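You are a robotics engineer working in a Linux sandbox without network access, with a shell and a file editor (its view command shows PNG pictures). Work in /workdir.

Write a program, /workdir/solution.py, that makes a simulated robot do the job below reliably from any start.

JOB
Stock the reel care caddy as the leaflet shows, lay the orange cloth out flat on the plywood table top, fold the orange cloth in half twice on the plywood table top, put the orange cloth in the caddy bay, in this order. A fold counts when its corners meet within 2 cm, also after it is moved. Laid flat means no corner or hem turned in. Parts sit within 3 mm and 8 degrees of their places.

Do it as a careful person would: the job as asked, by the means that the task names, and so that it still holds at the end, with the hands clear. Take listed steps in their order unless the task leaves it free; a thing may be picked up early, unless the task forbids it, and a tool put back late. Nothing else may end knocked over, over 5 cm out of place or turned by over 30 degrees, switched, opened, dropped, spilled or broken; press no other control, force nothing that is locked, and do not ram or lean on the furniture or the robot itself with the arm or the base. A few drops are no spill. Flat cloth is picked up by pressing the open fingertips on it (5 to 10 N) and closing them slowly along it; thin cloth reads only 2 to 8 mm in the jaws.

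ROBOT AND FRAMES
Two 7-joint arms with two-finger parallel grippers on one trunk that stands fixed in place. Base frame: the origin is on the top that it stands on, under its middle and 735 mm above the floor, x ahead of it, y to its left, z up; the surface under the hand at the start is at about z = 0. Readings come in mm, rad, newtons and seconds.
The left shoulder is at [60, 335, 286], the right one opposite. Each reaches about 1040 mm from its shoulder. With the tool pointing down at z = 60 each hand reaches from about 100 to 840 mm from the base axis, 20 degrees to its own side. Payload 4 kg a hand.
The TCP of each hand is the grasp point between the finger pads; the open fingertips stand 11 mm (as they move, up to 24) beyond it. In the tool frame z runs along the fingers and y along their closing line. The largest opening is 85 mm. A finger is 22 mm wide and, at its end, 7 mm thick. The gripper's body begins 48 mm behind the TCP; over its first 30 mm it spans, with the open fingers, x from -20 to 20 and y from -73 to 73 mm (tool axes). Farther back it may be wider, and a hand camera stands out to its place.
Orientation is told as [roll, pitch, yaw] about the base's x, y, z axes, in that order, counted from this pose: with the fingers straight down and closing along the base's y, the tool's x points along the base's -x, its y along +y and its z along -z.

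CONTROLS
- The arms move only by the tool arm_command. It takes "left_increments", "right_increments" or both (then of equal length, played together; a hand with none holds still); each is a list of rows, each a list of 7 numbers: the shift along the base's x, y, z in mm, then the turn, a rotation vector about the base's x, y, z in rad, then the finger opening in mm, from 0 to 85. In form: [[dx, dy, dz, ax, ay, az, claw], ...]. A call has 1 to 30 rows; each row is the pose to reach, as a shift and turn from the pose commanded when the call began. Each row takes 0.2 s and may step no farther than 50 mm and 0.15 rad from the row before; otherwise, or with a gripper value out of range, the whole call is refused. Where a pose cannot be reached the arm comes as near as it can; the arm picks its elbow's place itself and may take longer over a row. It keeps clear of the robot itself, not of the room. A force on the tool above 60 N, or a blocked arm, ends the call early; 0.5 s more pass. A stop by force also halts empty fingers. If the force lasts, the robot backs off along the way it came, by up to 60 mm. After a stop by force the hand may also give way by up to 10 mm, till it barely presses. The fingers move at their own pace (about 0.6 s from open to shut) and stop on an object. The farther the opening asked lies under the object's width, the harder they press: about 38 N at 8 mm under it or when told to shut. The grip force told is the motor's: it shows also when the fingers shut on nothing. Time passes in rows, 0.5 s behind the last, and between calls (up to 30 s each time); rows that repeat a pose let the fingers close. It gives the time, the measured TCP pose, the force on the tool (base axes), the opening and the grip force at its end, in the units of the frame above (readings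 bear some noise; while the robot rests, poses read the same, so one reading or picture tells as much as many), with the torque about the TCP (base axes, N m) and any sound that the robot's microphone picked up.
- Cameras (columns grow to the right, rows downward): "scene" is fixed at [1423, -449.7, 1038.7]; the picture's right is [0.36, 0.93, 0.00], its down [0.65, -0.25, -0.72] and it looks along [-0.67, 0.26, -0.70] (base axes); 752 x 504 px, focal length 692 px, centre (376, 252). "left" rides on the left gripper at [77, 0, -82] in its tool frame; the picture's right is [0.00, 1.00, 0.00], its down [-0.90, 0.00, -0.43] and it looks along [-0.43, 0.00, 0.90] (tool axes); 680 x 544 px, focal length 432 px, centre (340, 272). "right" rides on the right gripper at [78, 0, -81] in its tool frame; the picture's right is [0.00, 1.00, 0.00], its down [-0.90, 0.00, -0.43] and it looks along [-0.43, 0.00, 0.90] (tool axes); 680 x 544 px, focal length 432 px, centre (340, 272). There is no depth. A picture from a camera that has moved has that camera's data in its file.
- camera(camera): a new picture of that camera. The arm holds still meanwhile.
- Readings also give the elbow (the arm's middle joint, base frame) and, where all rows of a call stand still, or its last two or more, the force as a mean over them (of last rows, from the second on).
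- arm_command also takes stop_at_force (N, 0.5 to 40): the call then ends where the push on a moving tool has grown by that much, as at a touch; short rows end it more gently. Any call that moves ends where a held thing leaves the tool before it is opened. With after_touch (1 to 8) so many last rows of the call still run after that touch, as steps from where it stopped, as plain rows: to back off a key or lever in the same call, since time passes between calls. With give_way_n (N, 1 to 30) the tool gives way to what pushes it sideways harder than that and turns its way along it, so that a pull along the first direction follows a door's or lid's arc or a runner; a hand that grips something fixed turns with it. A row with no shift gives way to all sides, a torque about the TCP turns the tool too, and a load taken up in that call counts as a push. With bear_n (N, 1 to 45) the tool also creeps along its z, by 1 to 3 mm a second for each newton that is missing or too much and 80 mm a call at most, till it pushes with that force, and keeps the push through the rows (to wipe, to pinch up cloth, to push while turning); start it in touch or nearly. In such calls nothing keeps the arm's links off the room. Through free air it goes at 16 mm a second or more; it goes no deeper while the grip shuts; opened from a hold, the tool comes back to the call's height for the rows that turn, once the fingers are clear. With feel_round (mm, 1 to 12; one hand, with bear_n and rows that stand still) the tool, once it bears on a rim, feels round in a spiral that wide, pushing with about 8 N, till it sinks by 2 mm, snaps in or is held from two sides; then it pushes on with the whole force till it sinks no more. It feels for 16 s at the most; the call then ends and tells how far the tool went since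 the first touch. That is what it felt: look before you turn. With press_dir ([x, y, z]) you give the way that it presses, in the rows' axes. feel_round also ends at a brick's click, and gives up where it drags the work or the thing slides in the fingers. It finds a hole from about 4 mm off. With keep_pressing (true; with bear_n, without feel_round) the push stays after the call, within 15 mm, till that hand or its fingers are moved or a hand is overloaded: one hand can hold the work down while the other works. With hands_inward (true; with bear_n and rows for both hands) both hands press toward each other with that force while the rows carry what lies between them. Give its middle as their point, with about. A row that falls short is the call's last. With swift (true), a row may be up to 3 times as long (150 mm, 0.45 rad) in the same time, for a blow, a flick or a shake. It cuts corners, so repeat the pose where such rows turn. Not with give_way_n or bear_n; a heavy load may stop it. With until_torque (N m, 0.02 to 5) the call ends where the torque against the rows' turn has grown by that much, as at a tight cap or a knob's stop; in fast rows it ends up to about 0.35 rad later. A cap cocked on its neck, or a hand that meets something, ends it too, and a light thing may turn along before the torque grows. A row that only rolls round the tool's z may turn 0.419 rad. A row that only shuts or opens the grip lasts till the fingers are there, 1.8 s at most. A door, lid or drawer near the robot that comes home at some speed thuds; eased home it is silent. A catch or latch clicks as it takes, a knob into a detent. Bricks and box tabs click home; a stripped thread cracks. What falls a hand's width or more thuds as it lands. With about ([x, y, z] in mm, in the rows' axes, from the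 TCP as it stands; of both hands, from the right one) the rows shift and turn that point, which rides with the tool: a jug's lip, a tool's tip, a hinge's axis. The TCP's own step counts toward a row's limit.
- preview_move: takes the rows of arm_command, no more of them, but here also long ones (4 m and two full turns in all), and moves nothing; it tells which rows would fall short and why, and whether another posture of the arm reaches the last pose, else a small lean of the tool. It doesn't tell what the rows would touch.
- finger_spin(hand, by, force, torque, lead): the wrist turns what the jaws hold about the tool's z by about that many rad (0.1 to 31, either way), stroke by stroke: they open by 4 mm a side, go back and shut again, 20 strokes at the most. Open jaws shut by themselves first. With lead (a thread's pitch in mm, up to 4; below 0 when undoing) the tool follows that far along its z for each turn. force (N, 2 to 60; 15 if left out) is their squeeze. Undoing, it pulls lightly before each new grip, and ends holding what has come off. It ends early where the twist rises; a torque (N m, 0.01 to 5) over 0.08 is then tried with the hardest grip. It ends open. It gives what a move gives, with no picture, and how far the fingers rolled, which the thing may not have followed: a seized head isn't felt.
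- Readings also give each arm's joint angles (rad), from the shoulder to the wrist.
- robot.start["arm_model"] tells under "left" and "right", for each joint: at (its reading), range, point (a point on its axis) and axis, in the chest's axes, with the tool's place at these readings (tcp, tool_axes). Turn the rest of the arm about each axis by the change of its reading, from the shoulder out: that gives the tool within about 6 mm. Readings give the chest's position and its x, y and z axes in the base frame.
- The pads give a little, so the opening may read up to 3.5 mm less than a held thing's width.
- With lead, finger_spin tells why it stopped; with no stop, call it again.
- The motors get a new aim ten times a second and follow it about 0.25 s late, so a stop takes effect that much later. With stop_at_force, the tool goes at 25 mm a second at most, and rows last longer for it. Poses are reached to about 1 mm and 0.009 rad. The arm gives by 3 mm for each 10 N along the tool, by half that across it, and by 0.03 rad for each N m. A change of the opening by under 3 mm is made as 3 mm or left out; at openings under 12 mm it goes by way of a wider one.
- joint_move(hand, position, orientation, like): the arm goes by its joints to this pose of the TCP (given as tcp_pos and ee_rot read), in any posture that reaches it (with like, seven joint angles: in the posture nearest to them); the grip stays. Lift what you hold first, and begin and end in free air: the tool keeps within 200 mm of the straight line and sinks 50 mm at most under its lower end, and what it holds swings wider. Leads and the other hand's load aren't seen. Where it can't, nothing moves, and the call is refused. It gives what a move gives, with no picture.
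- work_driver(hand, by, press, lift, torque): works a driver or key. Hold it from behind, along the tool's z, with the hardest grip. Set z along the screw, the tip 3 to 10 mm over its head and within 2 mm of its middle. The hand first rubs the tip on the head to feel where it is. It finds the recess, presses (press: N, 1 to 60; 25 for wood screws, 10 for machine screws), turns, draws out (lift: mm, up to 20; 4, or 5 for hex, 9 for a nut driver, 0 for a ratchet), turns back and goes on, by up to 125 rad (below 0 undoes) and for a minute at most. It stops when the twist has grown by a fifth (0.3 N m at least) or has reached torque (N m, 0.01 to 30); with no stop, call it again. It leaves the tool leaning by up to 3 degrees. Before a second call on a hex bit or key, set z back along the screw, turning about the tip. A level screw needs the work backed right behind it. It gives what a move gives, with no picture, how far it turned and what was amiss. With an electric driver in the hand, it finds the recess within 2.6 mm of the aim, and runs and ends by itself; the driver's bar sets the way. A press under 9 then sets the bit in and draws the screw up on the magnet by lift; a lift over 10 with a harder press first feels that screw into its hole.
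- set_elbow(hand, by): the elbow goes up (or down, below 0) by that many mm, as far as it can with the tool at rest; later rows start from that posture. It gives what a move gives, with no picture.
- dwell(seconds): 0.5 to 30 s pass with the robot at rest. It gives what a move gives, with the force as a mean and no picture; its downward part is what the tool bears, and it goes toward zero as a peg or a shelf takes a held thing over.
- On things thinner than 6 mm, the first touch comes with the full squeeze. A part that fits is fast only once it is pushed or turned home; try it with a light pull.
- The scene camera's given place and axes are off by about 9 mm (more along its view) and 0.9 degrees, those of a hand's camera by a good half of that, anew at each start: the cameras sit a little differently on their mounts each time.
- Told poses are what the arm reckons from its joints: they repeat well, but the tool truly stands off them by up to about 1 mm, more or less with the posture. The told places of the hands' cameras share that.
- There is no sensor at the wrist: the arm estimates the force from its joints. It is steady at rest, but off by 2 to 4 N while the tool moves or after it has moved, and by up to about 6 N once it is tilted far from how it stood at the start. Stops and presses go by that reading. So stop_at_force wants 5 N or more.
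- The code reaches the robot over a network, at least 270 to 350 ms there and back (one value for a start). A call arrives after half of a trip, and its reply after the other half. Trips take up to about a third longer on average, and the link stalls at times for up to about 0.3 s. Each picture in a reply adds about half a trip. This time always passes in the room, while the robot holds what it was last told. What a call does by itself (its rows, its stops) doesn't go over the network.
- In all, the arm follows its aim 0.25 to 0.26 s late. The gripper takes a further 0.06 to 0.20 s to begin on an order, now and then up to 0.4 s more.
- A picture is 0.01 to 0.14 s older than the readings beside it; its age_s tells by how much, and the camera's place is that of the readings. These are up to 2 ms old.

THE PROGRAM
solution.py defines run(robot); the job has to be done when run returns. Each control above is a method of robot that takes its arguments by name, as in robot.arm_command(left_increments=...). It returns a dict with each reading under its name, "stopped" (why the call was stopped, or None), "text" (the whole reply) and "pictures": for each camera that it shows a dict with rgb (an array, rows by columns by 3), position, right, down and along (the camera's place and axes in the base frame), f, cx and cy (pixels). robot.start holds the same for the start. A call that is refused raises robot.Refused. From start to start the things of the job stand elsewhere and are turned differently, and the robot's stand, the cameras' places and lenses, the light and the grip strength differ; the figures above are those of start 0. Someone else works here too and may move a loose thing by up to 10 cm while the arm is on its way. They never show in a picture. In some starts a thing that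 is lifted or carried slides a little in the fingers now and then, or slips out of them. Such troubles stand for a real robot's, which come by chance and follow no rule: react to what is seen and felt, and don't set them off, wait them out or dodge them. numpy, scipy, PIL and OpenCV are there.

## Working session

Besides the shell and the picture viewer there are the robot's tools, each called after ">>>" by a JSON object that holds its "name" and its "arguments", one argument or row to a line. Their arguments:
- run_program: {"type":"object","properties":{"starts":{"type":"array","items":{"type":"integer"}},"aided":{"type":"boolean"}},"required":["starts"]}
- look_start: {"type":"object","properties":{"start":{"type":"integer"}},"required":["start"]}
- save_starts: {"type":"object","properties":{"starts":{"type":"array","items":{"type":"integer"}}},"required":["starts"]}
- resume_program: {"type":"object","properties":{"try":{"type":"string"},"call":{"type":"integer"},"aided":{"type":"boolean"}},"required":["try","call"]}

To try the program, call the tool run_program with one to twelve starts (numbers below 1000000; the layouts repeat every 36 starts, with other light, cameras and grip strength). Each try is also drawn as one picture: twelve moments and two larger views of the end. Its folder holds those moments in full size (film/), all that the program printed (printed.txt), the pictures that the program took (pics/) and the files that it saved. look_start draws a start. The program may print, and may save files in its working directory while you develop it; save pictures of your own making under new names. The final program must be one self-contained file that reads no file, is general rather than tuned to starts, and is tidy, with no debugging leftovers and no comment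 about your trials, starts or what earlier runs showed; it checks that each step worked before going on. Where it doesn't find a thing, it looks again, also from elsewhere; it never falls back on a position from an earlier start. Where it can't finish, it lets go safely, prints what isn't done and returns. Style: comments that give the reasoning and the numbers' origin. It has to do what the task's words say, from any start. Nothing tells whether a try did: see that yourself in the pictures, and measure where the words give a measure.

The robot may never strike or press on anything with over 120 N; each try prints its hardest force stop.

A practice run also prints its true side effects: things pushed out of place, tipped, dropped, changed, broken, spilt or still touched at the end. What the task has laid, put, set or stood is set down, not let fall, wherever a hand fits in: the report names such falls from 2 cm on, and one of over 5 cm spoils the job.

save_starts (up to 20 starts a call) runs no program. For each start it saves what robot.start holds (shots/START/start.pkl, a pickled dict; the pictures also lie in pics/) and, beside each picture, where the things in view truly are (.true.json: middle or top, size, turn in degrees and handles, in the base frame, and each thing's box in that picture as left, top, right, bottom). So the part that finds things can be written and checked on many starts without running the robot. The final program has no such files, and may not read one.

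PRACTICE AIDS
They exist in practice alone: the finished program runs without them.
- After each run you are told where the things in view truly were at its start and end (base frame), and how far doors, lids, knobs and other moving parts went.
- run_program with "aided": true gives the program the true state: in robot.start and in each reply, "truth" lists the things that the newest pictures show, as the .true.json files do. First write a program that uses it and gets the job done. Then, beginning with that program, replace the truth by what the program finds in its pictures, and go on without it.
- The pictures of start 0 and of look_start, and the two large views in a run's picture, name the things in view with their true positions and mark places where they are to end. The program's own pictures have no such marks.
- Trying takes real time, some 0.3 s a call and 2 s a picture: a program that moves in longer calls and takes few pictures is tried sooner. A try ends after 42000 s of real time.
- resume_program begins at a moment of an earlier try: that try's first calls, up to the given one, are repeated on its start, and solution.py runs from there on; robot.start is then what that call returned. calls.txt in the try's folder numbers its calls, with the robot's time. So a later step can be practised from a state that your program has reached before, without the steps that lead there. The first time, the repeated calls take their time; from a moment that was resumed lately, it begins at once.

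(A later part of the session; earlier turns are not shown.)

```bash
cd /workdir; ls -la src dev; wc -l src/*
```

```text
dev:
total 368
drwxr-xr-x 2 agent agent  4096 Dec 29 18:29 .
drwxr-xr-x 9 agent agent  4096 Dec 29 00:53 ..
-rwxr-xr-x 1 agent agent   281 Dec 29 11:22 build.sh
-rw-r--r-- 1 agent agent   835 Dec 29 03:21 crop.py
-rw-r--r-- 1 agent agent   832 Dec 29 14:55 dry.py
-rw-r--r-- 1 agent agent   977 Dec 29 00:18 e1.py
-rw-r--r-- 1 agent agent  1971 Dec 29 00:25 e2.py
-rw-r--r-- 1 agent agent  2342 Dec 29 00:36 e3.py
-rw-r--r-- 1 agent agent  1660 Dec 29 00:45 e4.py
-rw-r--r-- 1 agent agent  1083 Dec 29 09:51 evs.py
-rw-r--r-- 1 agent agent  1656 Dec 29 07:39 flats.py
-rw-r--r-- 1 agent agent  4310 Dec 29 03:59 hook.py
-rw-r--r-- 1 agent agent  1429 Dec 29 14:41 l1.py
-rw-r--r-- 1 agent agent  1581 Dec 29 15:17 l2.py
-rw-r--r-- 1 agent agent  1350 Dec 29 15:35 l3.py
-rw-r--r-- 1 agent agent  1724 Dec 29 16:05 l4.py
-rw-r--r-- 1 agent agent  2333 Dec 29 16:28 l5.py
-rw-r--r-- 1 agent agent  1974 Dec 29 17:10 l6.py
-rw-r--r-- 1 agent agent   313 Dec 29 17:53 l7.py
-rw-r--r-- 1 agent agent   995 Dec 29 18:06 l8.py
-rw-r--r-- 1 agent agent 12128 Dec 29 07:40 lab.py
-rw-r--r-- 1 agent agent   919 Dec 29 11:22 labx.py
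-rw-r--r-- 1 agent agent 10660 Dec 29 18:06 laby.py
-rw-r--r-- 1 agent agent   918 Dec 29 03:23 lays.py
-rwxr-xr-x 1 agent agent   159 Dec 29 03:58 lg.sh
-rw-r--r-- 1 agent agent  5363 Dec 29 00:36 lib0.py
-rw-r--r-- 1 agent agent   604 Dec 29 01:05 load.py
-rw-r--r-- 1 agent agent  1110 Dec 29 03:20 looks.py
-rw-r--r-- 1 agent agent  1132 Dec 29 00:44 m1.py
-rw-r--r-- 1 agent agent   855 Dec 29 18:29 maps.py
-rw-r--r-- 1 agent agent   859 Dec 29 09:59 mkset.py
-rw-r--r-- 1 agent agent  1717 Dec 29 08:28 mock.py
-rw-r--r-- 1 agent agent  1107 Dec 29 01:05 mont.py
-rw-r--r-- 1 agent agent   800 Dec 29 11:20 raw.py
-rwxr-xr-x 1 agent agent   365 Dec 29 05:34 res.sh
-rw-r--r-- 1 agent agent  1995 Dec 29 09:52 seq.py
-rw-r--r-- 1 agent agent  1429 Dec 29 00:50 t1.py
-rw-r--r-- 1 agent agent  1490 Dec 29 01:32 t10.py
-rw-r--r-- 1 agent agent  1191 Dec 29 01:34 t11.py
-rw-r--r-- 1 agent agent   926 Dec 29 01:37 t12.py
-rw-r--r-- 1 agent agent  1034 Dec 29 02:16 t13.py
-rw-r--r-- 1 agent agent  1310 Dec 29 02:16 t14.py
-rw-r--r-- 1 agent agent  1219 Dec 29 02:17 t15.py
-rw-r--r-- 1 agent agent   928 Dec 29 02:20 t16.py
-rw-r--r-- 1 agent agent  1265 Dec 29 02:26 t17.py
-rw-r--r-- 1 agent agent  1461 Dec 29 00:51 t2.py
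-rw-r--r-- 1 agent agent   687 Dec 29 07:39 t20.py
-rw-r--r-- 1 agent agent  1689 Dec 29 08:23 t21.py
-rw-r--r-- 1 agent agent  1137 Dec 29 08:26 t22.py
-rw-r--r-- 1 agent agent  1853 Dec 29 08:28 t23.py
-rw-r--r-- 1 agent agent  1290 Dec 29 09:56 t24.py
-rw-r--r-- 1 agent agent   540 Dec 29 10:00 t25.py
-rw-r--r-- 1 agent agent  1940 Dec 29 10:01 t26.py
-rw-r--r-- 1 agent agent  1816 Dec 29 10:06 t27.py
-rw-r--r-- 1 agent agent   887 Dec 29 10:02 t28.py
-rw-r--r-- 1 agent agent   595 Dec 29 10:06 t29.py
-rw-r--r-- 1 agent agent  1302 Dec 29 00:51 t3.py
-rw-r--r-- 1 agent agent   885 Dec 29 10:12 t30.py
-rw-r--r-- 1 agent agent  1120 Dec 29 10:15 t31.py
-rw-r--r-- 1 agent agent   658 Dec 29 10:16 t32.py
-rw-r--r-- 1 agent agent  1116 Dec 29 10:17 t33.py
-rw-r--r-- 1 agent agent   599 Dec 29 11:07 t34.py
-rw-r--r-- 1 agent agent  1394 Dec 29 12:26 t35.py
-rw-r--r-- 1 agent agent  3398 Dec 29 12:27 t36.py
-rw-r--r-- 1 agent agent  1254 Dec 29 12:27 t37.py
-rw-r--r-- 1 agent agent  1796 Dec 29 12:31 t38.py
-rw-r--r-- 1 agent agent  1324 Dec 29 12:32 t39.py
-rw-r--r-- 1 agent agent  2602 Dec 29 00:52 t4.py
-rw-r--r-- 1 agent agent  1426 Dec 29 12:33 t40.py
-rw-r--r-- 1 agent agent   615 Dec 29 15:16 t41.py
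-rw-r--r-- 1 agent agent   899 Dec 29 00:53 t5.py
-rw-r--r-- 1 agent agent  1801 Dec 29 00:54 t6.py
-rw-r--r-- 1 agent agent   762 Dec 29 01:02 t7.py
-rw-r--r-- 1 agent agent  1294 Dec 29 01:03 t8.py
-rw-r--r-- 1 agent agent   995 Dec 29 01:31 t9.py
-rwxr-xr-x 1 agent agent   204 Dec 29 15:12 tl.sh
-rw-r--r-- 1 agent agent  5972 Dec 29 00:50 vis1.py
-rw-r--r-- 1 agent agent  1231 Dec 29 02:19 x1.py
-rw-r--r-- 1 agent agent  2083 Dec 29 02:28 x2.py
-rw-r--r-- 1 agent agent   906 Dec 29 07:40 x3.py
-rw-r--r-- 1 agent agent  2279 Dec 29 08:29 x4.py
-rw-r--r-- 1 agent agent  1507 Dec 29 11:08 x5.py
-rw-r--r-- 1 agent agent  1388 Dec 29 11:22 x6.py
-rw-r--r-- 1 agent agent  7711 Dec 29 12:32 x7.py

src:
total 136
drwxr-xr-x 2 agent agent  4096 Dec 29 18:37 .
drwxr-xr-x 9 agent agent  4096 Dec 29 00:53 ..
-rw-r--r-- 1 agent agent  2414 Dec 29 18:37 10_head.py
-rw-r--r-- 1 agent agent  2635 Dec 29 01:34 20_view.py
-rw-r--r-- 1 agent agent  7163 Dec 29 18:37 25_arms.py
-rw-r--r-- 1 agent agent  6376 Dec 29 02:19 30_caddy.py
-rw-r--r-- 1 agent agent 12109 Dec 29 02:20 40_parts.py
-rw-r--r-- 1 agent agent 15518 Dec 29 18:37 50_bench.py
-rw-r--r-- 1 agent agent 18430 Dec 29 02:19 60_stock.py
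-rw-r--r-- 1 agent agent  7725 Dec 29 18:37 70_outline.py
-rw-r--r-- 1 agent agent 13594 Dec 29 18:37 75_plan.py
-rw-r--r-- 1 agent agent  9451 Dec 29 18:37 77_edge.py
-rw-r--r-- 1 agent agent 15579 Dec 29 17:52 80_cloth.py
-rw-r--r-- 1 agent agent   148 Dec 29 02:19 90_run.py
    80 src/10_head.py
    52 src/20_view.py
   171 src/25_arms.py
   136 src/30_caddy.py
   260 src/40_parts.py
   317 src/50_bench.py
   346 src/60_stock.py
   146 src/70_outline.py
   257 src/75_plan.py
   173 src/77_edge.py
   289 src/80_cloth.py
     6 src/90_run.py
  2233 total
```

```bash
cd /workdir; cat src/10_head* src/25_arms*
```

```text
"""Stock the reel care caddy, spread the orange cloth, fold it twice and lay it in the bay.

Lengths are in mm and angles in rad unless a name says degrees. Caddy coordinates are
(u, v, z): from the caddy's middle, u along the rack toward its smallest hole, v toward
the rack and the leaflet behind it, z up from the table.
"""
import contextlib
import functools
import itertools
from collections import namedtuple

import cv2
import numpy as np
from scipy.ndimage import (binary_fill_holes, distance_transform_edt, gaussian_filter1d,
                           map_coordinates, maximum_filter1d)
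from scipy.optimize import least_squares, minimize
from scipy.spatial.transform import Rotation as Rot

UP = np.array([0.0, 0.0, 1.0])
HANDS = ("left", "right")


class Trouble(Exception):
    """A step can't be finished; the text says what is missing."""


def unit(v):
    v = np.asarray(v, float)
    return v / np.maximum(np.linalg.norm(v, axis=-1, keepdims=True), 1e-9)


def dist(a, b):
    return float(np.linalg.norm(np.asarray(a, float) - np.asarray(b, float)))


def at(p, z):
    """The point over p at the height z."""
    return np.array([p[0], p[1], z], float)


def heading(v):
    return float(np.arctan2(v[1], v[0]))


def toward(angle):
    return np.array([np.cos(angle), np.sin(angle), 0.0])


def wrap(angle, period=2 * np.pi):
    return (angle + period / 2) % period - period / 2


def turn(angle):
    c, s = np.cos(angle), np.sin(angle)
    return np.array([[c, -s, 0.0], [s, c, 0.0], [0.0, 0.0, 1.0]])


def to_base(pose, points):
    """Points of a frame that lies at pose (x, y, yaw) on the table, in the base frame."""
    return np.asarray(points, float) @ turn(pose[2]).T + at(pose, 0)


def from_base(pose, points):
    return (np.asarray(points, float) - at(pose, 0)) @ turn(pose[2])


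def fit_line(points):
    """Middle, direction (from the first point to the last) and scatter of the points."""
    middle = points.mean(0)
    _, spread, axes = np.linalg.svd(points - middle, full_matrices=False)
    return (middle, axes[0] * np.sign(axes[0] @ (points[-1] - points[0])),
            spread[1] / np.sqrt(len(points)))


def grid(centre, half, step, z):
    """Level grid of points: rows run along y, columns along x."""
    x, y = np.meshgrid(*(np.arange(-h, h + step / 2, step) for h in half))
    return np.stack([x + centre[0], y + centre[1], np.full(x.shape, float(z))], -1)


# ---------------------------------------------------------------------------- the arms

# A pose is [x, y, z, facing, lean x, lean y, opening]: facing is the heading of the tool's
# x (the camera's side), lean the way and the angle that the fingers point off plumb.
SHOULDER = {"left": np.array([60.0, 335.0, 286.0]), "right": np.array([60.0, -335.0, 286.0])}
WRIST_BACK = 310.0      # from the TCP back to the wrist's centre, by the arm model
LONGEST = 712.0         # shoulder to wrist; the straight arm has 735 and is singular there
SHORTEST = 270.0        # the elbow's limit allows 243
CAMERA, CAMERA_PITCH = np.array([77.5, 0.0, -81.5]), 0.445
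WIDE = 85.0
DOWN_AXES = np.diag([-1.0, 1.0, -1.0])   # the tool's axes at roll = pitch = yaw = 0


def pose_at(p, facing, lean=(0, 0), opening=WIDE):
    return np.array([p[0], p[1], p[2], facing, lean[0], lean[1], opening], float)


def changed(pose, z=None, opening=None, by=(0, 0, 0)):
    pose = pose + [*by, 0, 0, 0, 0]
    pose[2] = pose[2] if z is None else z
    pose[6] = pose[6] if opening is None else opening
    return pose


def leaning(pose):
    return cv2.Rodrigues(np.array([pose[5], -pose[4], 0.0]))[0]


def axes_of(pose):
    c, s = np.cos(pose[3]), np.sin(pose[3])
    return leaning(pose) @ np.array([[c, s, 0.0], [s, -c, 0.0], [0.0, 0.0, -1.0]])


def pose_of(p, R, opening):
    """The pose that has the tool's axes R."""
    pose = pose_at(p, 0, unit(R[:2, 2]) * np.arccos(np.clip(-R[2, 2], -1, 1)), opening)
    pose[3] = heading(leaning(pose).T @ R[:, 0])
    return pose


def tip_drop(pose):
    """How far the fingertips' lowest corner lies under the TCP; they advance as they close."""
    x, y, z = axes_of(pose)[2]
    return -z * (24 - 13 * (max(pose[6] - 10, 0) / 75) ** 2) + 11 * abs(x) + (pose[6] / 2 + 7) * abs(y)


def outward(hand, p):
    """Level direction from the hand's shoulder to the point."""
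    return unit(at(p[:3] - SHOULDER[hand], 0))


def least_lean(hand, p, way):
    """The least lean toward way that keeps the wrist in reach (cosine rule); inf if none does."""
    d = p[:3] - SHOULDER[hand]
    need = (d @ d + WRIST_BACK ** 2 - LONGEST ** 2) / (2 * WRIST_BACK)
    most = np.hypot(d @ way, d[2])
    if need > most:
        return np.inf
    return max(0.0, np.arcsin(max(need / most, -1.0)) - np.arctan2(-d[2], d @ way))


def reaching(hand, pose):
    """The pose, leaning away from the shoulder by as much more as the arm needs to get there."""
    way = outward(hand, pose)
    for extra in np.arange(0, 1.3, 0.02):
        tried = pose + [0, 0, 0, 0, *(extra * way[:2]), 0]
        if dist(pose[:3] - WRIST_BACK * axes_of(tried)[:, 2], SHOULDER[hand]) <= LONGEST + 0.5:
            break
    return tried


def unwound(hand, poses):
    """The poses with their facings counted from the far side: the last joint has its stop where
    the camera faces the shoulder, so the hand must never turn past there."""
    poses = np.array(poses)
    out = np.array([heading(outward(hand, pose)) for pose in poses])
    poses[:, 3] = out + wrap(poses[:, 3] - out)
    return poses


def parking(hand):
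    return pose_at((380, np.sign(SHOULDER[hand][1]) * 400, 450), 0)


class Rig:
    """Both arms and their cameras, moved by absolute poses."""

    def __init__(self, robot):
        self.robot, self.read = robot, robot.start
        self.opening = dict.fromkeys(HANDS, WIDE)
        self.mount = {hand: np.zeros(6) for hand in HANDS}

    def width(self, hand):
        return self.read[hand + "_gripper_width"]

    def force(self, hand):
        return np.array(self.read[hand + "_force"], float)

    def pose(self, hand):
        R = Rot.from_euler("xyz", self.read[hand + "_ee_rot"]).as_matrix() @ DOWN_AXES
        return pose_of(self.read[hand + "_tcp_pos"], R, self.opening[hand])

    def note(self, reply):
        self.read = {**self.read, **reply}
        return reply["stopped"]

    def move(self, ways, step=45.0, **options):
        """Pass through each hand's poses, in step with the other; gives why it stopped."""
        # One more row at the end lets the arm come to rest before it is read.
        knots = {hand: unwound(hand, [self.pose(hand), *way, way[-1]]) for hand, way in ways.items()}
        counts = 1
        for knot in knots.values():
            change = np.diff(knot, axis=0)
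            angle = np.abs(change[:, 3]) + np.linalg.norm(change[:, 4:6], axis=1)
            shift = np.linalg.norm(change[:, :3], axis=1)
            counts = np.maximum(counts, np.ceil(np.maximum(shift / step, angle / 0.13)))
        rows = {hand: [changed(a + (b - a) * (k + 1) / n, opening=b[6])
                       for a, b, n in zip(knot, knot[1:], counts) for k in range(int(n))]
                for hand, knot in knots.items()}
        for first in range(0, int(counts.sum()), 30):
            call, openings = {}, dict(self.opening)
            for hand, poses in rows.items():
                now, poses = self.pose(hand), poses[first:first + 30]
                call[hand + "_increments"] = [
                    [*(pose[:3] - now[:3]).tolist(),
                     *Rot.from_matrix(axes_of(pose) @ axes_of(now).T).as_rotvec().tolist(),
                     float(pose[6])] for pose in poses]
                self.opening[hand] = poses[-1][6]
            try:
                stopped = self.note(self.robot.arm_command(**call, **options))
            except self.robot.Refused as refusal:   # the call before has fallen short
                self.opening = openings
                return str(refusal)
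            if stopped:
                return stopped
        return None

    def go(self, hand, *poses, **options):
        return self.move({hand: poses}, **options)

    def feel_down(self, hand, pose, force):
        """Go to the pose till something is touched; True if it was reached."""
        # The force is reckoned from the joints and jumps at times: a real touch stops it twice.
        return not (self.go(hand, pose, stop_at_force=force)
                    and (self.force(hand)[2] > 5 or self.go(hand, pose, stop_at_force=force)))

    def unwind(self, hand):
        """Park by the joints, with the elbow up and the wrist in the middle of its range."""
        pose = parking(hand)
        angles = Rot.from_matrix(axes_of(pose) @ DOWN_AXES).as_euler("xyz")
        # It is refused while the other arm is in the way.
        with contextlib.suppress(self.robot.Refused):
            self.note(self.robot.joint_move(hand=hand, position=pose[:3].tolist(),
                                            orientation=angles.tolist(),
                                            like=[0, 0.3, 0, 1.3, 0, 1.4, 0]))

    def raise_elbow(self, hand, height):
        sunk = height - self.read[hand + "_elbow"][2]
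        if sunk > 30:
            with contextlib.suppress(self.robot.Refused):
                self.note(self.robot.set_elbow(hand=hand, by=float(sunk)))

    def wait(self, seconds):
        self.note(self.robot.dwell(seconds=seconds))

    def look(self, hand):
        reply = self.robot.camera(camera=hand)
        self.note(reply)
        return View(reply["pictures"][hand], self.mount[hand])
```

```bash
cd /workdir; cat src/20_view* src/50_bench*
```

```text
# ---------------------------------------------------------------------------- pictures

class View:
    """One picture of a hand camera. mount (shift, turn) corrects the camera's told place."""

    def __init__(self, picture, mount):
        self.rgb, self.f = picture["rgb"], picture["f"]
        self.middle = np.array([picture["cx"], picture["cy"]]) - 0.5
        axes = np.column_stack([picture[k] for k in ("right", "down", "along")])
        self.told = np.array(picture["position"], float), Rot.from_matrix(axes).as_matrix()
        self.place(mount)
        # In logarithms, light and colour cast are offsets and drop out of differences.
        self.log = np.log(cv2.GaussianBlur(self.rgb.astype(np.float32), (0, 0), 0.8) + 6)
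        self.grey = self.log.mean(2)
        self.slopes = [cv2.Sobel(self.log, cv2.CV_32F, *order) / 8 for order in ((1, 0), (0, 1))]

    def place(self, mount):
        p, R = self.told
        self.p, self.R = p + R @ mount[:3], R @ Rot.from_rotvec(mount[3:]).as_matrix()
        return self

    def project(self, points):
        q = (np.asarray(points, float) - self.p) @ self.R
        return self.middle + self.f * q[..., :2] / np.maximum(q[..., 2:], 1e-3)

    def on_level(self, pixels, z):
        """Where the rays through these pixels meet the level z."""
        flat = (np.asarray(pixels, float) - self.middle) / self.f
        ray = np.concatenate([flat, np.ones(flat.shape[:-1] + (1,))], -1) @ self.R.T
        return self.p + ray * (z - self.p[2]) / ray[..., 2:]

    def sees(self, pixels):
        """False outside the picture and behind the wide-open fingers and the palm."""
        u, v = pixels[..., 0], pixels[..., 1]
        height, width = self.grey.shape
        side, low = np.abs(u - self.middle[0]) / self.f, (v - self.middle[1]) / self.f
        fingers = (low > 0.07) & (side > 0.24) & (side < 0.43 + low) | (low > 0.58)
        return (u > 3) & (u < width - 4) & (v > 3) & (v < height - 4) & ~fingers

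    def sample(self, image, pixels):
        flat = pixels.reshape(-1, 2).astype(np.float32)
        rows = np.resize(flat, (len(flat) // 1000 + 1, 1000, 2))   # remap wants a table
        out = cv2.remap(image, rows, None, cv2.INTER_LINEAR, borderMode=cv2.BORDER_REPLICATE)
        out = out.reshape((-1,) + image.shape[2:])[:len(flat)]
        return out.reshape(pixels.shape[:-1] + image.shape[2:])

    def tones(self, reference):
        """Red over green, green over blue and brightness, each against a reference colour."""
        r, g, b = cv2.split(self.log - reference.astype(np.float32))
        return cv2.merge([r - g, g - b, (r + g + b) / 3])


# --------------------------------------------------------------------------- the bench

# The hand as balls in the tool frame (x, y, z, radius): knuckles, body, camera, wrist.
HAND_BALLS = np.array([[0, 0, -8, 16], [0, 38, -50, 28], [0, -38, -50, 28], [-12, 0, -100, 45],
                       [75, 0, -97, 32], [55, 22, -152, 35], [55, -22, -152, 35],
                       [0, 0, -160, 48], [0, 0, -230, 52], [0, 0, -310, 66]], float)
UPPER_ARM, FOREARM = 421.0, 314.0
LEAFLET_HEIGHT, LEAFLET_SLOPE = 265.0, np.radians(60)
TALLEST = 95.0          # top of the tallest container in the caddy
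WALLS = np.array([at(-CADDY_HALF, 0), at(CADDY_HALF, RACK_Z)])
RACK = np.array([[HOLE_U[0] - 20, HOLE_V - 20, 0], [HOLE_U[-1] + 8, HOLE_V + 20, TALLEST]])
CELL = 5.0
TWIST = 2.65            # of the camera from the far side; the last joint allows 3.05


def forearm_of(hand, wrist):
    """From the wrist to the elbow, with the elbow up."""
    span, along = min(dist(wrist, SHOULDER[hand]), LONGEST), unit(wrist - SHOULDER[hand])
    back = (span ** 2 + FOREARM ** 2 - UPPER_ARM ** 2) / (2 * span)
    return unit(UP - along * along[2]) * np.sqrt(max(FOREARM ** 2 - back ** 2, 0)) - along * back


def can_take(hand, pose):
    """Whether the pose is in reach, with the last two joints well off their stops."""
    fingers = axes_of(pose)[:, 2]
    wrist = pose[:3] - WRIST_BACK * fingers
    return bool(SHORTEST <= dist(wrist, SHOULDER[hand]) <= LONGEST + 1
                and np.hypot(*(wrist - SHOULDER[hand])[:2]) > 160
                and np.hypot(*wrist[:2]) > 150                         # off the trunk
                and unit(forearm_of(hand, wrist)) @ fingers < 0.25     # a bend under 105 degrees
                and abs(wrap(pose[3] - heading(outward(hand, pose)))) < TWIST)


def overlook(hand, spot, height, short=0.13):
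    """A pose whose camera sees the spot from that height, as nearly from above as it can."""
    way = outward(hand, at(spot, 0))
    for back in sorted(range(-200, 600, 20), key=lambda b: abs(b - height / 10)):
        # Aiming short by that angle puts the spot in the half of the picture free of fingers.
        pose = pose_at((0, 0, 0), heading(way), way * (CAMERA_PITCH + np.arctan2(back, height) - short))
        pose[:3] = at(spot, height) - back * way - axes_of(pose) @ CAMERA
        fingers = axes_of(pose)[:, 2]
        wrist = pose[:3] - WRIST_BACK * fingers
        # Not over the first joint, nor with the wrist straight: the elbow would swing aside.
        if (SHORTEST < dist(wrist, SHOULDER[hand]) <= LONGEST and (wrist - SHOULDER[hand]) @ way > 160
                and unit(forearm_of(hand, wrist)) @ fingers > -0.92):
            return pose
    return None


def arm_balls(hand, pose):
    """Centres and radii of balls that enclose the hand and the forearm, out to the elbow."""
    centres = pose[:3] + HAND_BALLS[:, :3] @ axes_of(pose).T
    forearm = centres[-1] + np.outer([0.25, 0.5, 0.75, 1], forearm_of(hand, centres[-1]))
    return np.vstack([centres, forearm]), np.append(HAND_BALLS[:, 3], [55.0] * 4)


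def gap_between(poses):
    """The least distance between the two arms at these poses."""
    def whole_arm(hand):
        centres, radii = arm_balls(hand, poses[hand])
        upper = centres[-1] + np.outer([0.2, 0.4, 0.6, 0.8, 1], SHOULDER[hand] - centres[-1])
        return np.vstack([centres, upper]), np.append(radii, [65.0] * 5)

    (a, ra), (b, rb) = map(whole_arm, HANDS)
    return (np.linalg.norm(a[:, None] - b, axis=2) - ra[:, None] - rb).min()


def outside_box(points, low, high):
    return np.linalg.norm(np.maximum(np.maximum(low - points, points - high), 0), axis=-1)


class Bench:
    """What the pictures have shown of the table: caddy, leaflet and the free top."""

    def __init__(self):
        self.caddy = {}       # by hand: each arm's reckoning is about 1 mm off the other's
        self.white = {}       # by hand: the labels' colour in that camera
        self.cells = grid((500, -100), (750, 850), CELL, 0)
        self.top = np.zeros(self.cells.shape[:2], bool)
        self.room = None      # distance of each cell from the border of the free top
        self.leaflet = None   # its two ends in u and its foot in v
        self.edge = None      # a point on the table's edge in front of the bay, and the way in

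    def frame(self):
        return np.mean(list(self.caddy.values()), 0)

    def add_view(self, hand, view):
        """Plywood and cloth are warmer than the labels; the floor and the leaflet are not."""
        pixels = view.project(self.cells)
        tones = cv2.GaussianBlur(view.sample(view.tones(self.white[hand]), pixels), (0, 0), 1)
        warm = (tones[..., 0] + tones[..., 1] > 0.13) & (tones[..., 2] > -1.3) & view.sees(pixels)
        warm = cv2.morphologyEx(warm.astype(np.uint8), cv2.MORPH_OPEN, np.ones((5, 5), np.uint8))
        labels = cv2.connectedComponents(warm, connectivity=4)[1]
        self.top |= (labels == np.bincount(labels[warm > 0], minlength=1).argmax()) & (warm > 0)
        self.map_room()
        self.find_edge(hand, view)

    def map_room(self):
        local = from_base(self.frame(), self.cells)[..., :2]
        caddy = (np.abs(local) < CADDY_HALF).all(-1)
        free = binary_fill_holes(self.top | caddy) & ~caddy
        self.room = CELL * (distance_transform_edt(free) - distance_transform_edt(~free))
        # The leaflet is what covers the top behind the rack; its ends are sought from outside.
        def first_covered(u, v):
            line = np.column_stack(np.broadcast_arrays(u, v, 0))
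            return line[(self.room_at(to_base(self.frame(), line)) < 0).argmax()]

        foot = min(first_covered(u, np.arange(150, 400, CELL))[1] for u in (-80, -40, 0, 40))
        ends = [first_covered(side * np.arange(400, 0, -CELL), foot + 60)[0] for side in (-1, 1)]
        self.leaflet = (*ends, foot - 15)   # it may stand a little askew

    def find_edge(self, hand, view):
        """Fit a line to the table's edge in front of the bay, if the view shows enough of it."""
        rays = to_base(self.frame(), grid((200, -400), (400, 200), 1, 0).transpose(1, 0, 2)[::10])
        pixels = view.project(rays)
        seen, warm = view.sees(pixels), view.sample(view.tones(self.white[hand]), pixels)[..., :2].sum(-1)
        table = warm[seen & (self.room_at(rays) > 20)]
        if len(table) < 1000:
            return
        # The edge is the steepest rise from the floor to the plywood, where no cloth lies on it.
        plywood = np.percentile(table, 20)
        rise = gaussian_filter1d(np.minimum(warm, plywood), 2, axis=1, order=1)
        rise *= ~maximum_filter1d(~seen | (warm > plywood + 0.4), 25, axis=1)
        marks = rays[np.arange(len(rays)), rise.argmax(1)][rise.max(1) > 0.02]
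        lines = [np.abs(np.cross(marks - a, unit(b - a))[:, 2]) < 1.5
                 for a, b in itertools.combinations(marks[::2], 2)]
        if lines and max(map(np.sum, lines)) > 14:
            middle, along, _ = fit_line(marks[max(lines, key=np.sum)])
            if along @ toward(self.frame()[2]) > 0.8:
                self.edge = middle, np.cross(UP, along)

    def overhang(self, points):
        return (self.edge[0] - points) @ self.edge[1]

    def shift_caddy(self, hand, pose):
        change = pose - self.caddy[hand]
        self.caddy = {hand: old + change for hand, old in self.caddy.items()}

    def check_caddy(self, hand, view):
        """Correct the caddy's pose by a few mm from a close view; False if it isn't there."""
        share, pose, _ = fit_rack(view, self.caddy[hand])
        if share > 0.1:
            self.shift_caddy(hand, pose)
        return share > 0.1

    def follow_caddy(self, hand, view):
        """Find the caddy anew in a view from above: it stands loose, and someone may move it."""
        for half, spread in ((180, 0.05), (300, 0.6)):
            share, pose, _ = refind_rack(view, self.caddy[hand], half, spread)
            if share > 0.4:
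                self.shift_caddy(hand, pose)
                return True
        return False

    def room_at(self, points):
        """How far these points lie inside the free top; below zero outside it."""
        index = (np.asarray(points)[..., 1::-1] - self.cells[0, 0, 1::-1]) / CELL
        room = map_coordinates(self.room, index.reshape(-1, 2).T, order=1, mode="nearest")
        return room.reshape(index.shape[:-1])

    def cloth_room(self, points):
        """The same for the cloth, which also keeps off the robot's feet."""
        feet = [np.linalg.norm((points - foot)[..., :2], axis=-1) for foot in SHOULDER.values()]
        return np.minimum.reduce([self.room_at(points), points[..., 0] - 120, *np.subtract(feet, 130)])

    def sliding_room(self, points):
        """The same for cloth that may jut over the front edge."""
        return self.cloth_room(points + np.maximum(self.overhang(points) + 90, 0)[..., None] * self.edge[1])

    def over_tall_things(self, points):
        """Whether cloth that hangs at these points would brush the rack or the leaflet."""
        local = from_base(self.frame(), points) * [1, 1, 0]
        first, last, foot = self.leaflet
        return min(outside_box(local, *box).min()
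                   for box in (RACK, ([first, foot, 0], [last, foot + 250, 0]))) < 10

    def clearance(self, hand, pose, tallest_in_bay=0.0):
        """How far the arm keeps off the caddy, what stands in it and the leaflet."""
        centres, radii = arm_balls(hand, pose)
        local = from_base(self.frame(), centres)
        u, v, z = local.T
        first, last, foot = self.leaflet or (-400, 400, CADDY_HALF[1])
        face = (foot - v) * np.sin(LEAFLET_SLOPE) + z * np.cos(LEAFLET_SLOPE)
        aside = np.maximum(first - u, u - last)
        front = np.maximum(face, z - LEAFLET_HEIGHT)
        leaflet = np.where((aside > 0) & (front > 0), np.hypot(aside, front),
                           np.maximum(aside, front))
        walls = outside_box(local, WALLS[0], at(WALLS[1], max(RACK_Z, tallest_in_bay)))
        return (np.minimum.reduce([leaflet, walls, outside_box(local, *RACK)]) - radii).min()


def route(bench, hand, start, goal, lowest):
    """Up, across and down to the goal, crossing no lower than lowest and clear of the bench."""
    for z in np.arange(lowest, 451, 30):
        ends = [reaching(hand, changed(pose, z=max(pose[2], z))) for pose in (start, goal)]
        ends[0][3] = ends[1][3] + wrap(ends[0][3] - ends[1][3])
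        if all(bench.clearance(hand, pose, TALLEST) > 15 for pose in np.linspace(*ends, 12)[1:-1]):
            break
    return [changed(ends[0], opening=start[6]), ends[1], goal]


def travel(rig, bench, hand, goal, lowest=130.0):
    return rig.go(hand, *route(bench, hand, rig.pose(hand), goal, lowest))


def travel_both(rig, bench, goals, afresh=False):
    """Bring both empty hands to their goals: at once, in turn, or with one parked meanwhile."""
    def ways(plan):
        now = {hand: rig.pose(hand) for hand in HANDS}
        for stage in plan:
            yield {hand: unwound(hand, [now[hand], *(route(bench, hand, now[hand], stage[hand], 130)
                                                     if hand in stage else [now[hand]] * 3)])
                   for hand in HANDS}
            now.update(stage)

    def gap(plan):
        return min(gap_between({hand: way[k] + t * (way[k + 1] - way[k]) for hand, way in stage.items()})
                   for stage in ways(plan) for k in range(3) for t in (0.2, 0.4, 0.6, 0.8))

    for hand in HANDS:   # all plans count on raised elbows
        rig.raise_elbow(hand, arm_balls(hand, rig.pose(hand))[0][-1, 2])
    in_turn = [[{hand: goals[hand]} for hand in order] for order in (HANDS, HANDS[::-1])]
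    plans = [[goals], *in_turn, *([{hand: parking(hand) for hand in plan[1]}, *plan] for plan in in_turn)]
    for stage in list(ways(next((plan for plan in plans if gap(plan) > 5), max(plans[1:], key=gap)))):
        moving = {hand: way[1:] for hand, way in stage.items() if np.ptp(way, axis=0).max() > 0.01}
        if moving:
            rig.move(moving)
    if all(dist(rig.pose(hand)[:3], goals[hand][:3]) < 10 for hand in HANDS):
        return True
    if afresh:
        return False
    unwind_both(rig)   # a joint has met its stop, or one arm the other
    return travel_both(rig, bench, goals, True)


def unwind_both(rig):
    rig.move({hand: [reaching(hand, changed(rig.pose(hand), z=450))] for hand in HANDS})
    for hand in HANDS * 2:
        if dist(rig.pose(hand)[:3], parking(hand)[:3]) > 20 or abs(rig.read[hand + "_joint angles"][2]) > 0.6:
            rig.unwind(hand)


def park(rig, bench, hand):
    if dist(rig.pose(hand)[:3], parking(hand)[:3]) > 20:
        travel(rig, bench, hand, parking(hand))


def above(hand, p, turned=0.0):
    """Fingers down over the point, the camera turned by so much from the far side."""
    return reaching(hand, pose_at(p, heading(outward(hand, p)) + turned))


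def find_caddy(rig, bench, hand):
    """Look over the table, spot by spot, till the rack shows; gives the caddy's rough pose."""
    for spot in ((400, -80), (400, 200), (400, -380), (700, 150), (700, -300)):
        pose = overlook(hand, spot, 560)
        if pose is None:
            continue
        travel(rig, bench, hand, pose) if bench.caddy else rig.go(hand, pose)
        view = rig.look(hand)
        share, caddy, edges = fit_rack(
            view, find_rack(view, spot, 450, np.radians(np.arange(0, 360, 3)))[1], True)
        if share > 0.45:
            return caddy, (view, edges)
    raise Trouble("the caddy wasn't found")


def calibrate(rig, bench, hand):
    """Find the caddy, and from views of its rack the camera's true mount.

    Turning the hand tells the mount's shift from the caddy's, moving it tells their turns apart.
    """
    caddy, overview = find_caddy(rig, bench, hand)
    sightings = [overview]
    for u, z, turned in ((70, 260, -1.2), (0, 320, 0), (-70, 240, 1.2), (-60, 300, 0.6),
                         (60, 260, -0.6), (0, 250, 0)):
        rig.go(hand, above(hand, to_base(caddy, (u, 60, z)), turned))
        rig.wait(0.5)
        view = rig.look(hand)
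        share, _, edges = refind_rack(view, caddy, 180, 0.05, True)
        if share > 0.45:
            sightings.append((view, edges))
        if len(sightings) >= 4:
            pose, mount, misfits = fit_mount(sightings, caddy)
            if max(misfits) < 0.5:   # pixels
                rig.mount[hand], bench.caddy[hand] = mount, pose
                bench.white[hand] = label_white(overview[0].place(mount), pose)
                bench.add_view(hand, overview[0])
                return
            del sightings[int(np.argmax(misfits))]
    raise Trouble(f"the {hand} camera couldn't be calibrated on the caddy")


def nearer_hand(p):
    return min(HANDS, key=lambda hand: dist(p[:2], SHOULDER[hand][:2]))


def other(hand):
    return HANDS[hand == "left"]


def survey(rig):
    """Calibrate both cameras and map the table round the caddy."""
    bench = Bench()
    unwind_both(rig)
    for hand in HANDS:
        calibrate(rig, bench, hand)
        for u, v in itertools.product((-400, 400), (-170, 170)):
            spot = to_base(bench.caddy[hand], (u, v, 0))
            pose = overlook(hand, spot, 600)
            if spot[0] > 250 and nearer_hand(spot) == hand and pose is not None:
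                travel(rig, bench, hand, pose)
                bench.add_view(hand, rig.look(hand))
        park(rig, bench, hand)
    return bench
```

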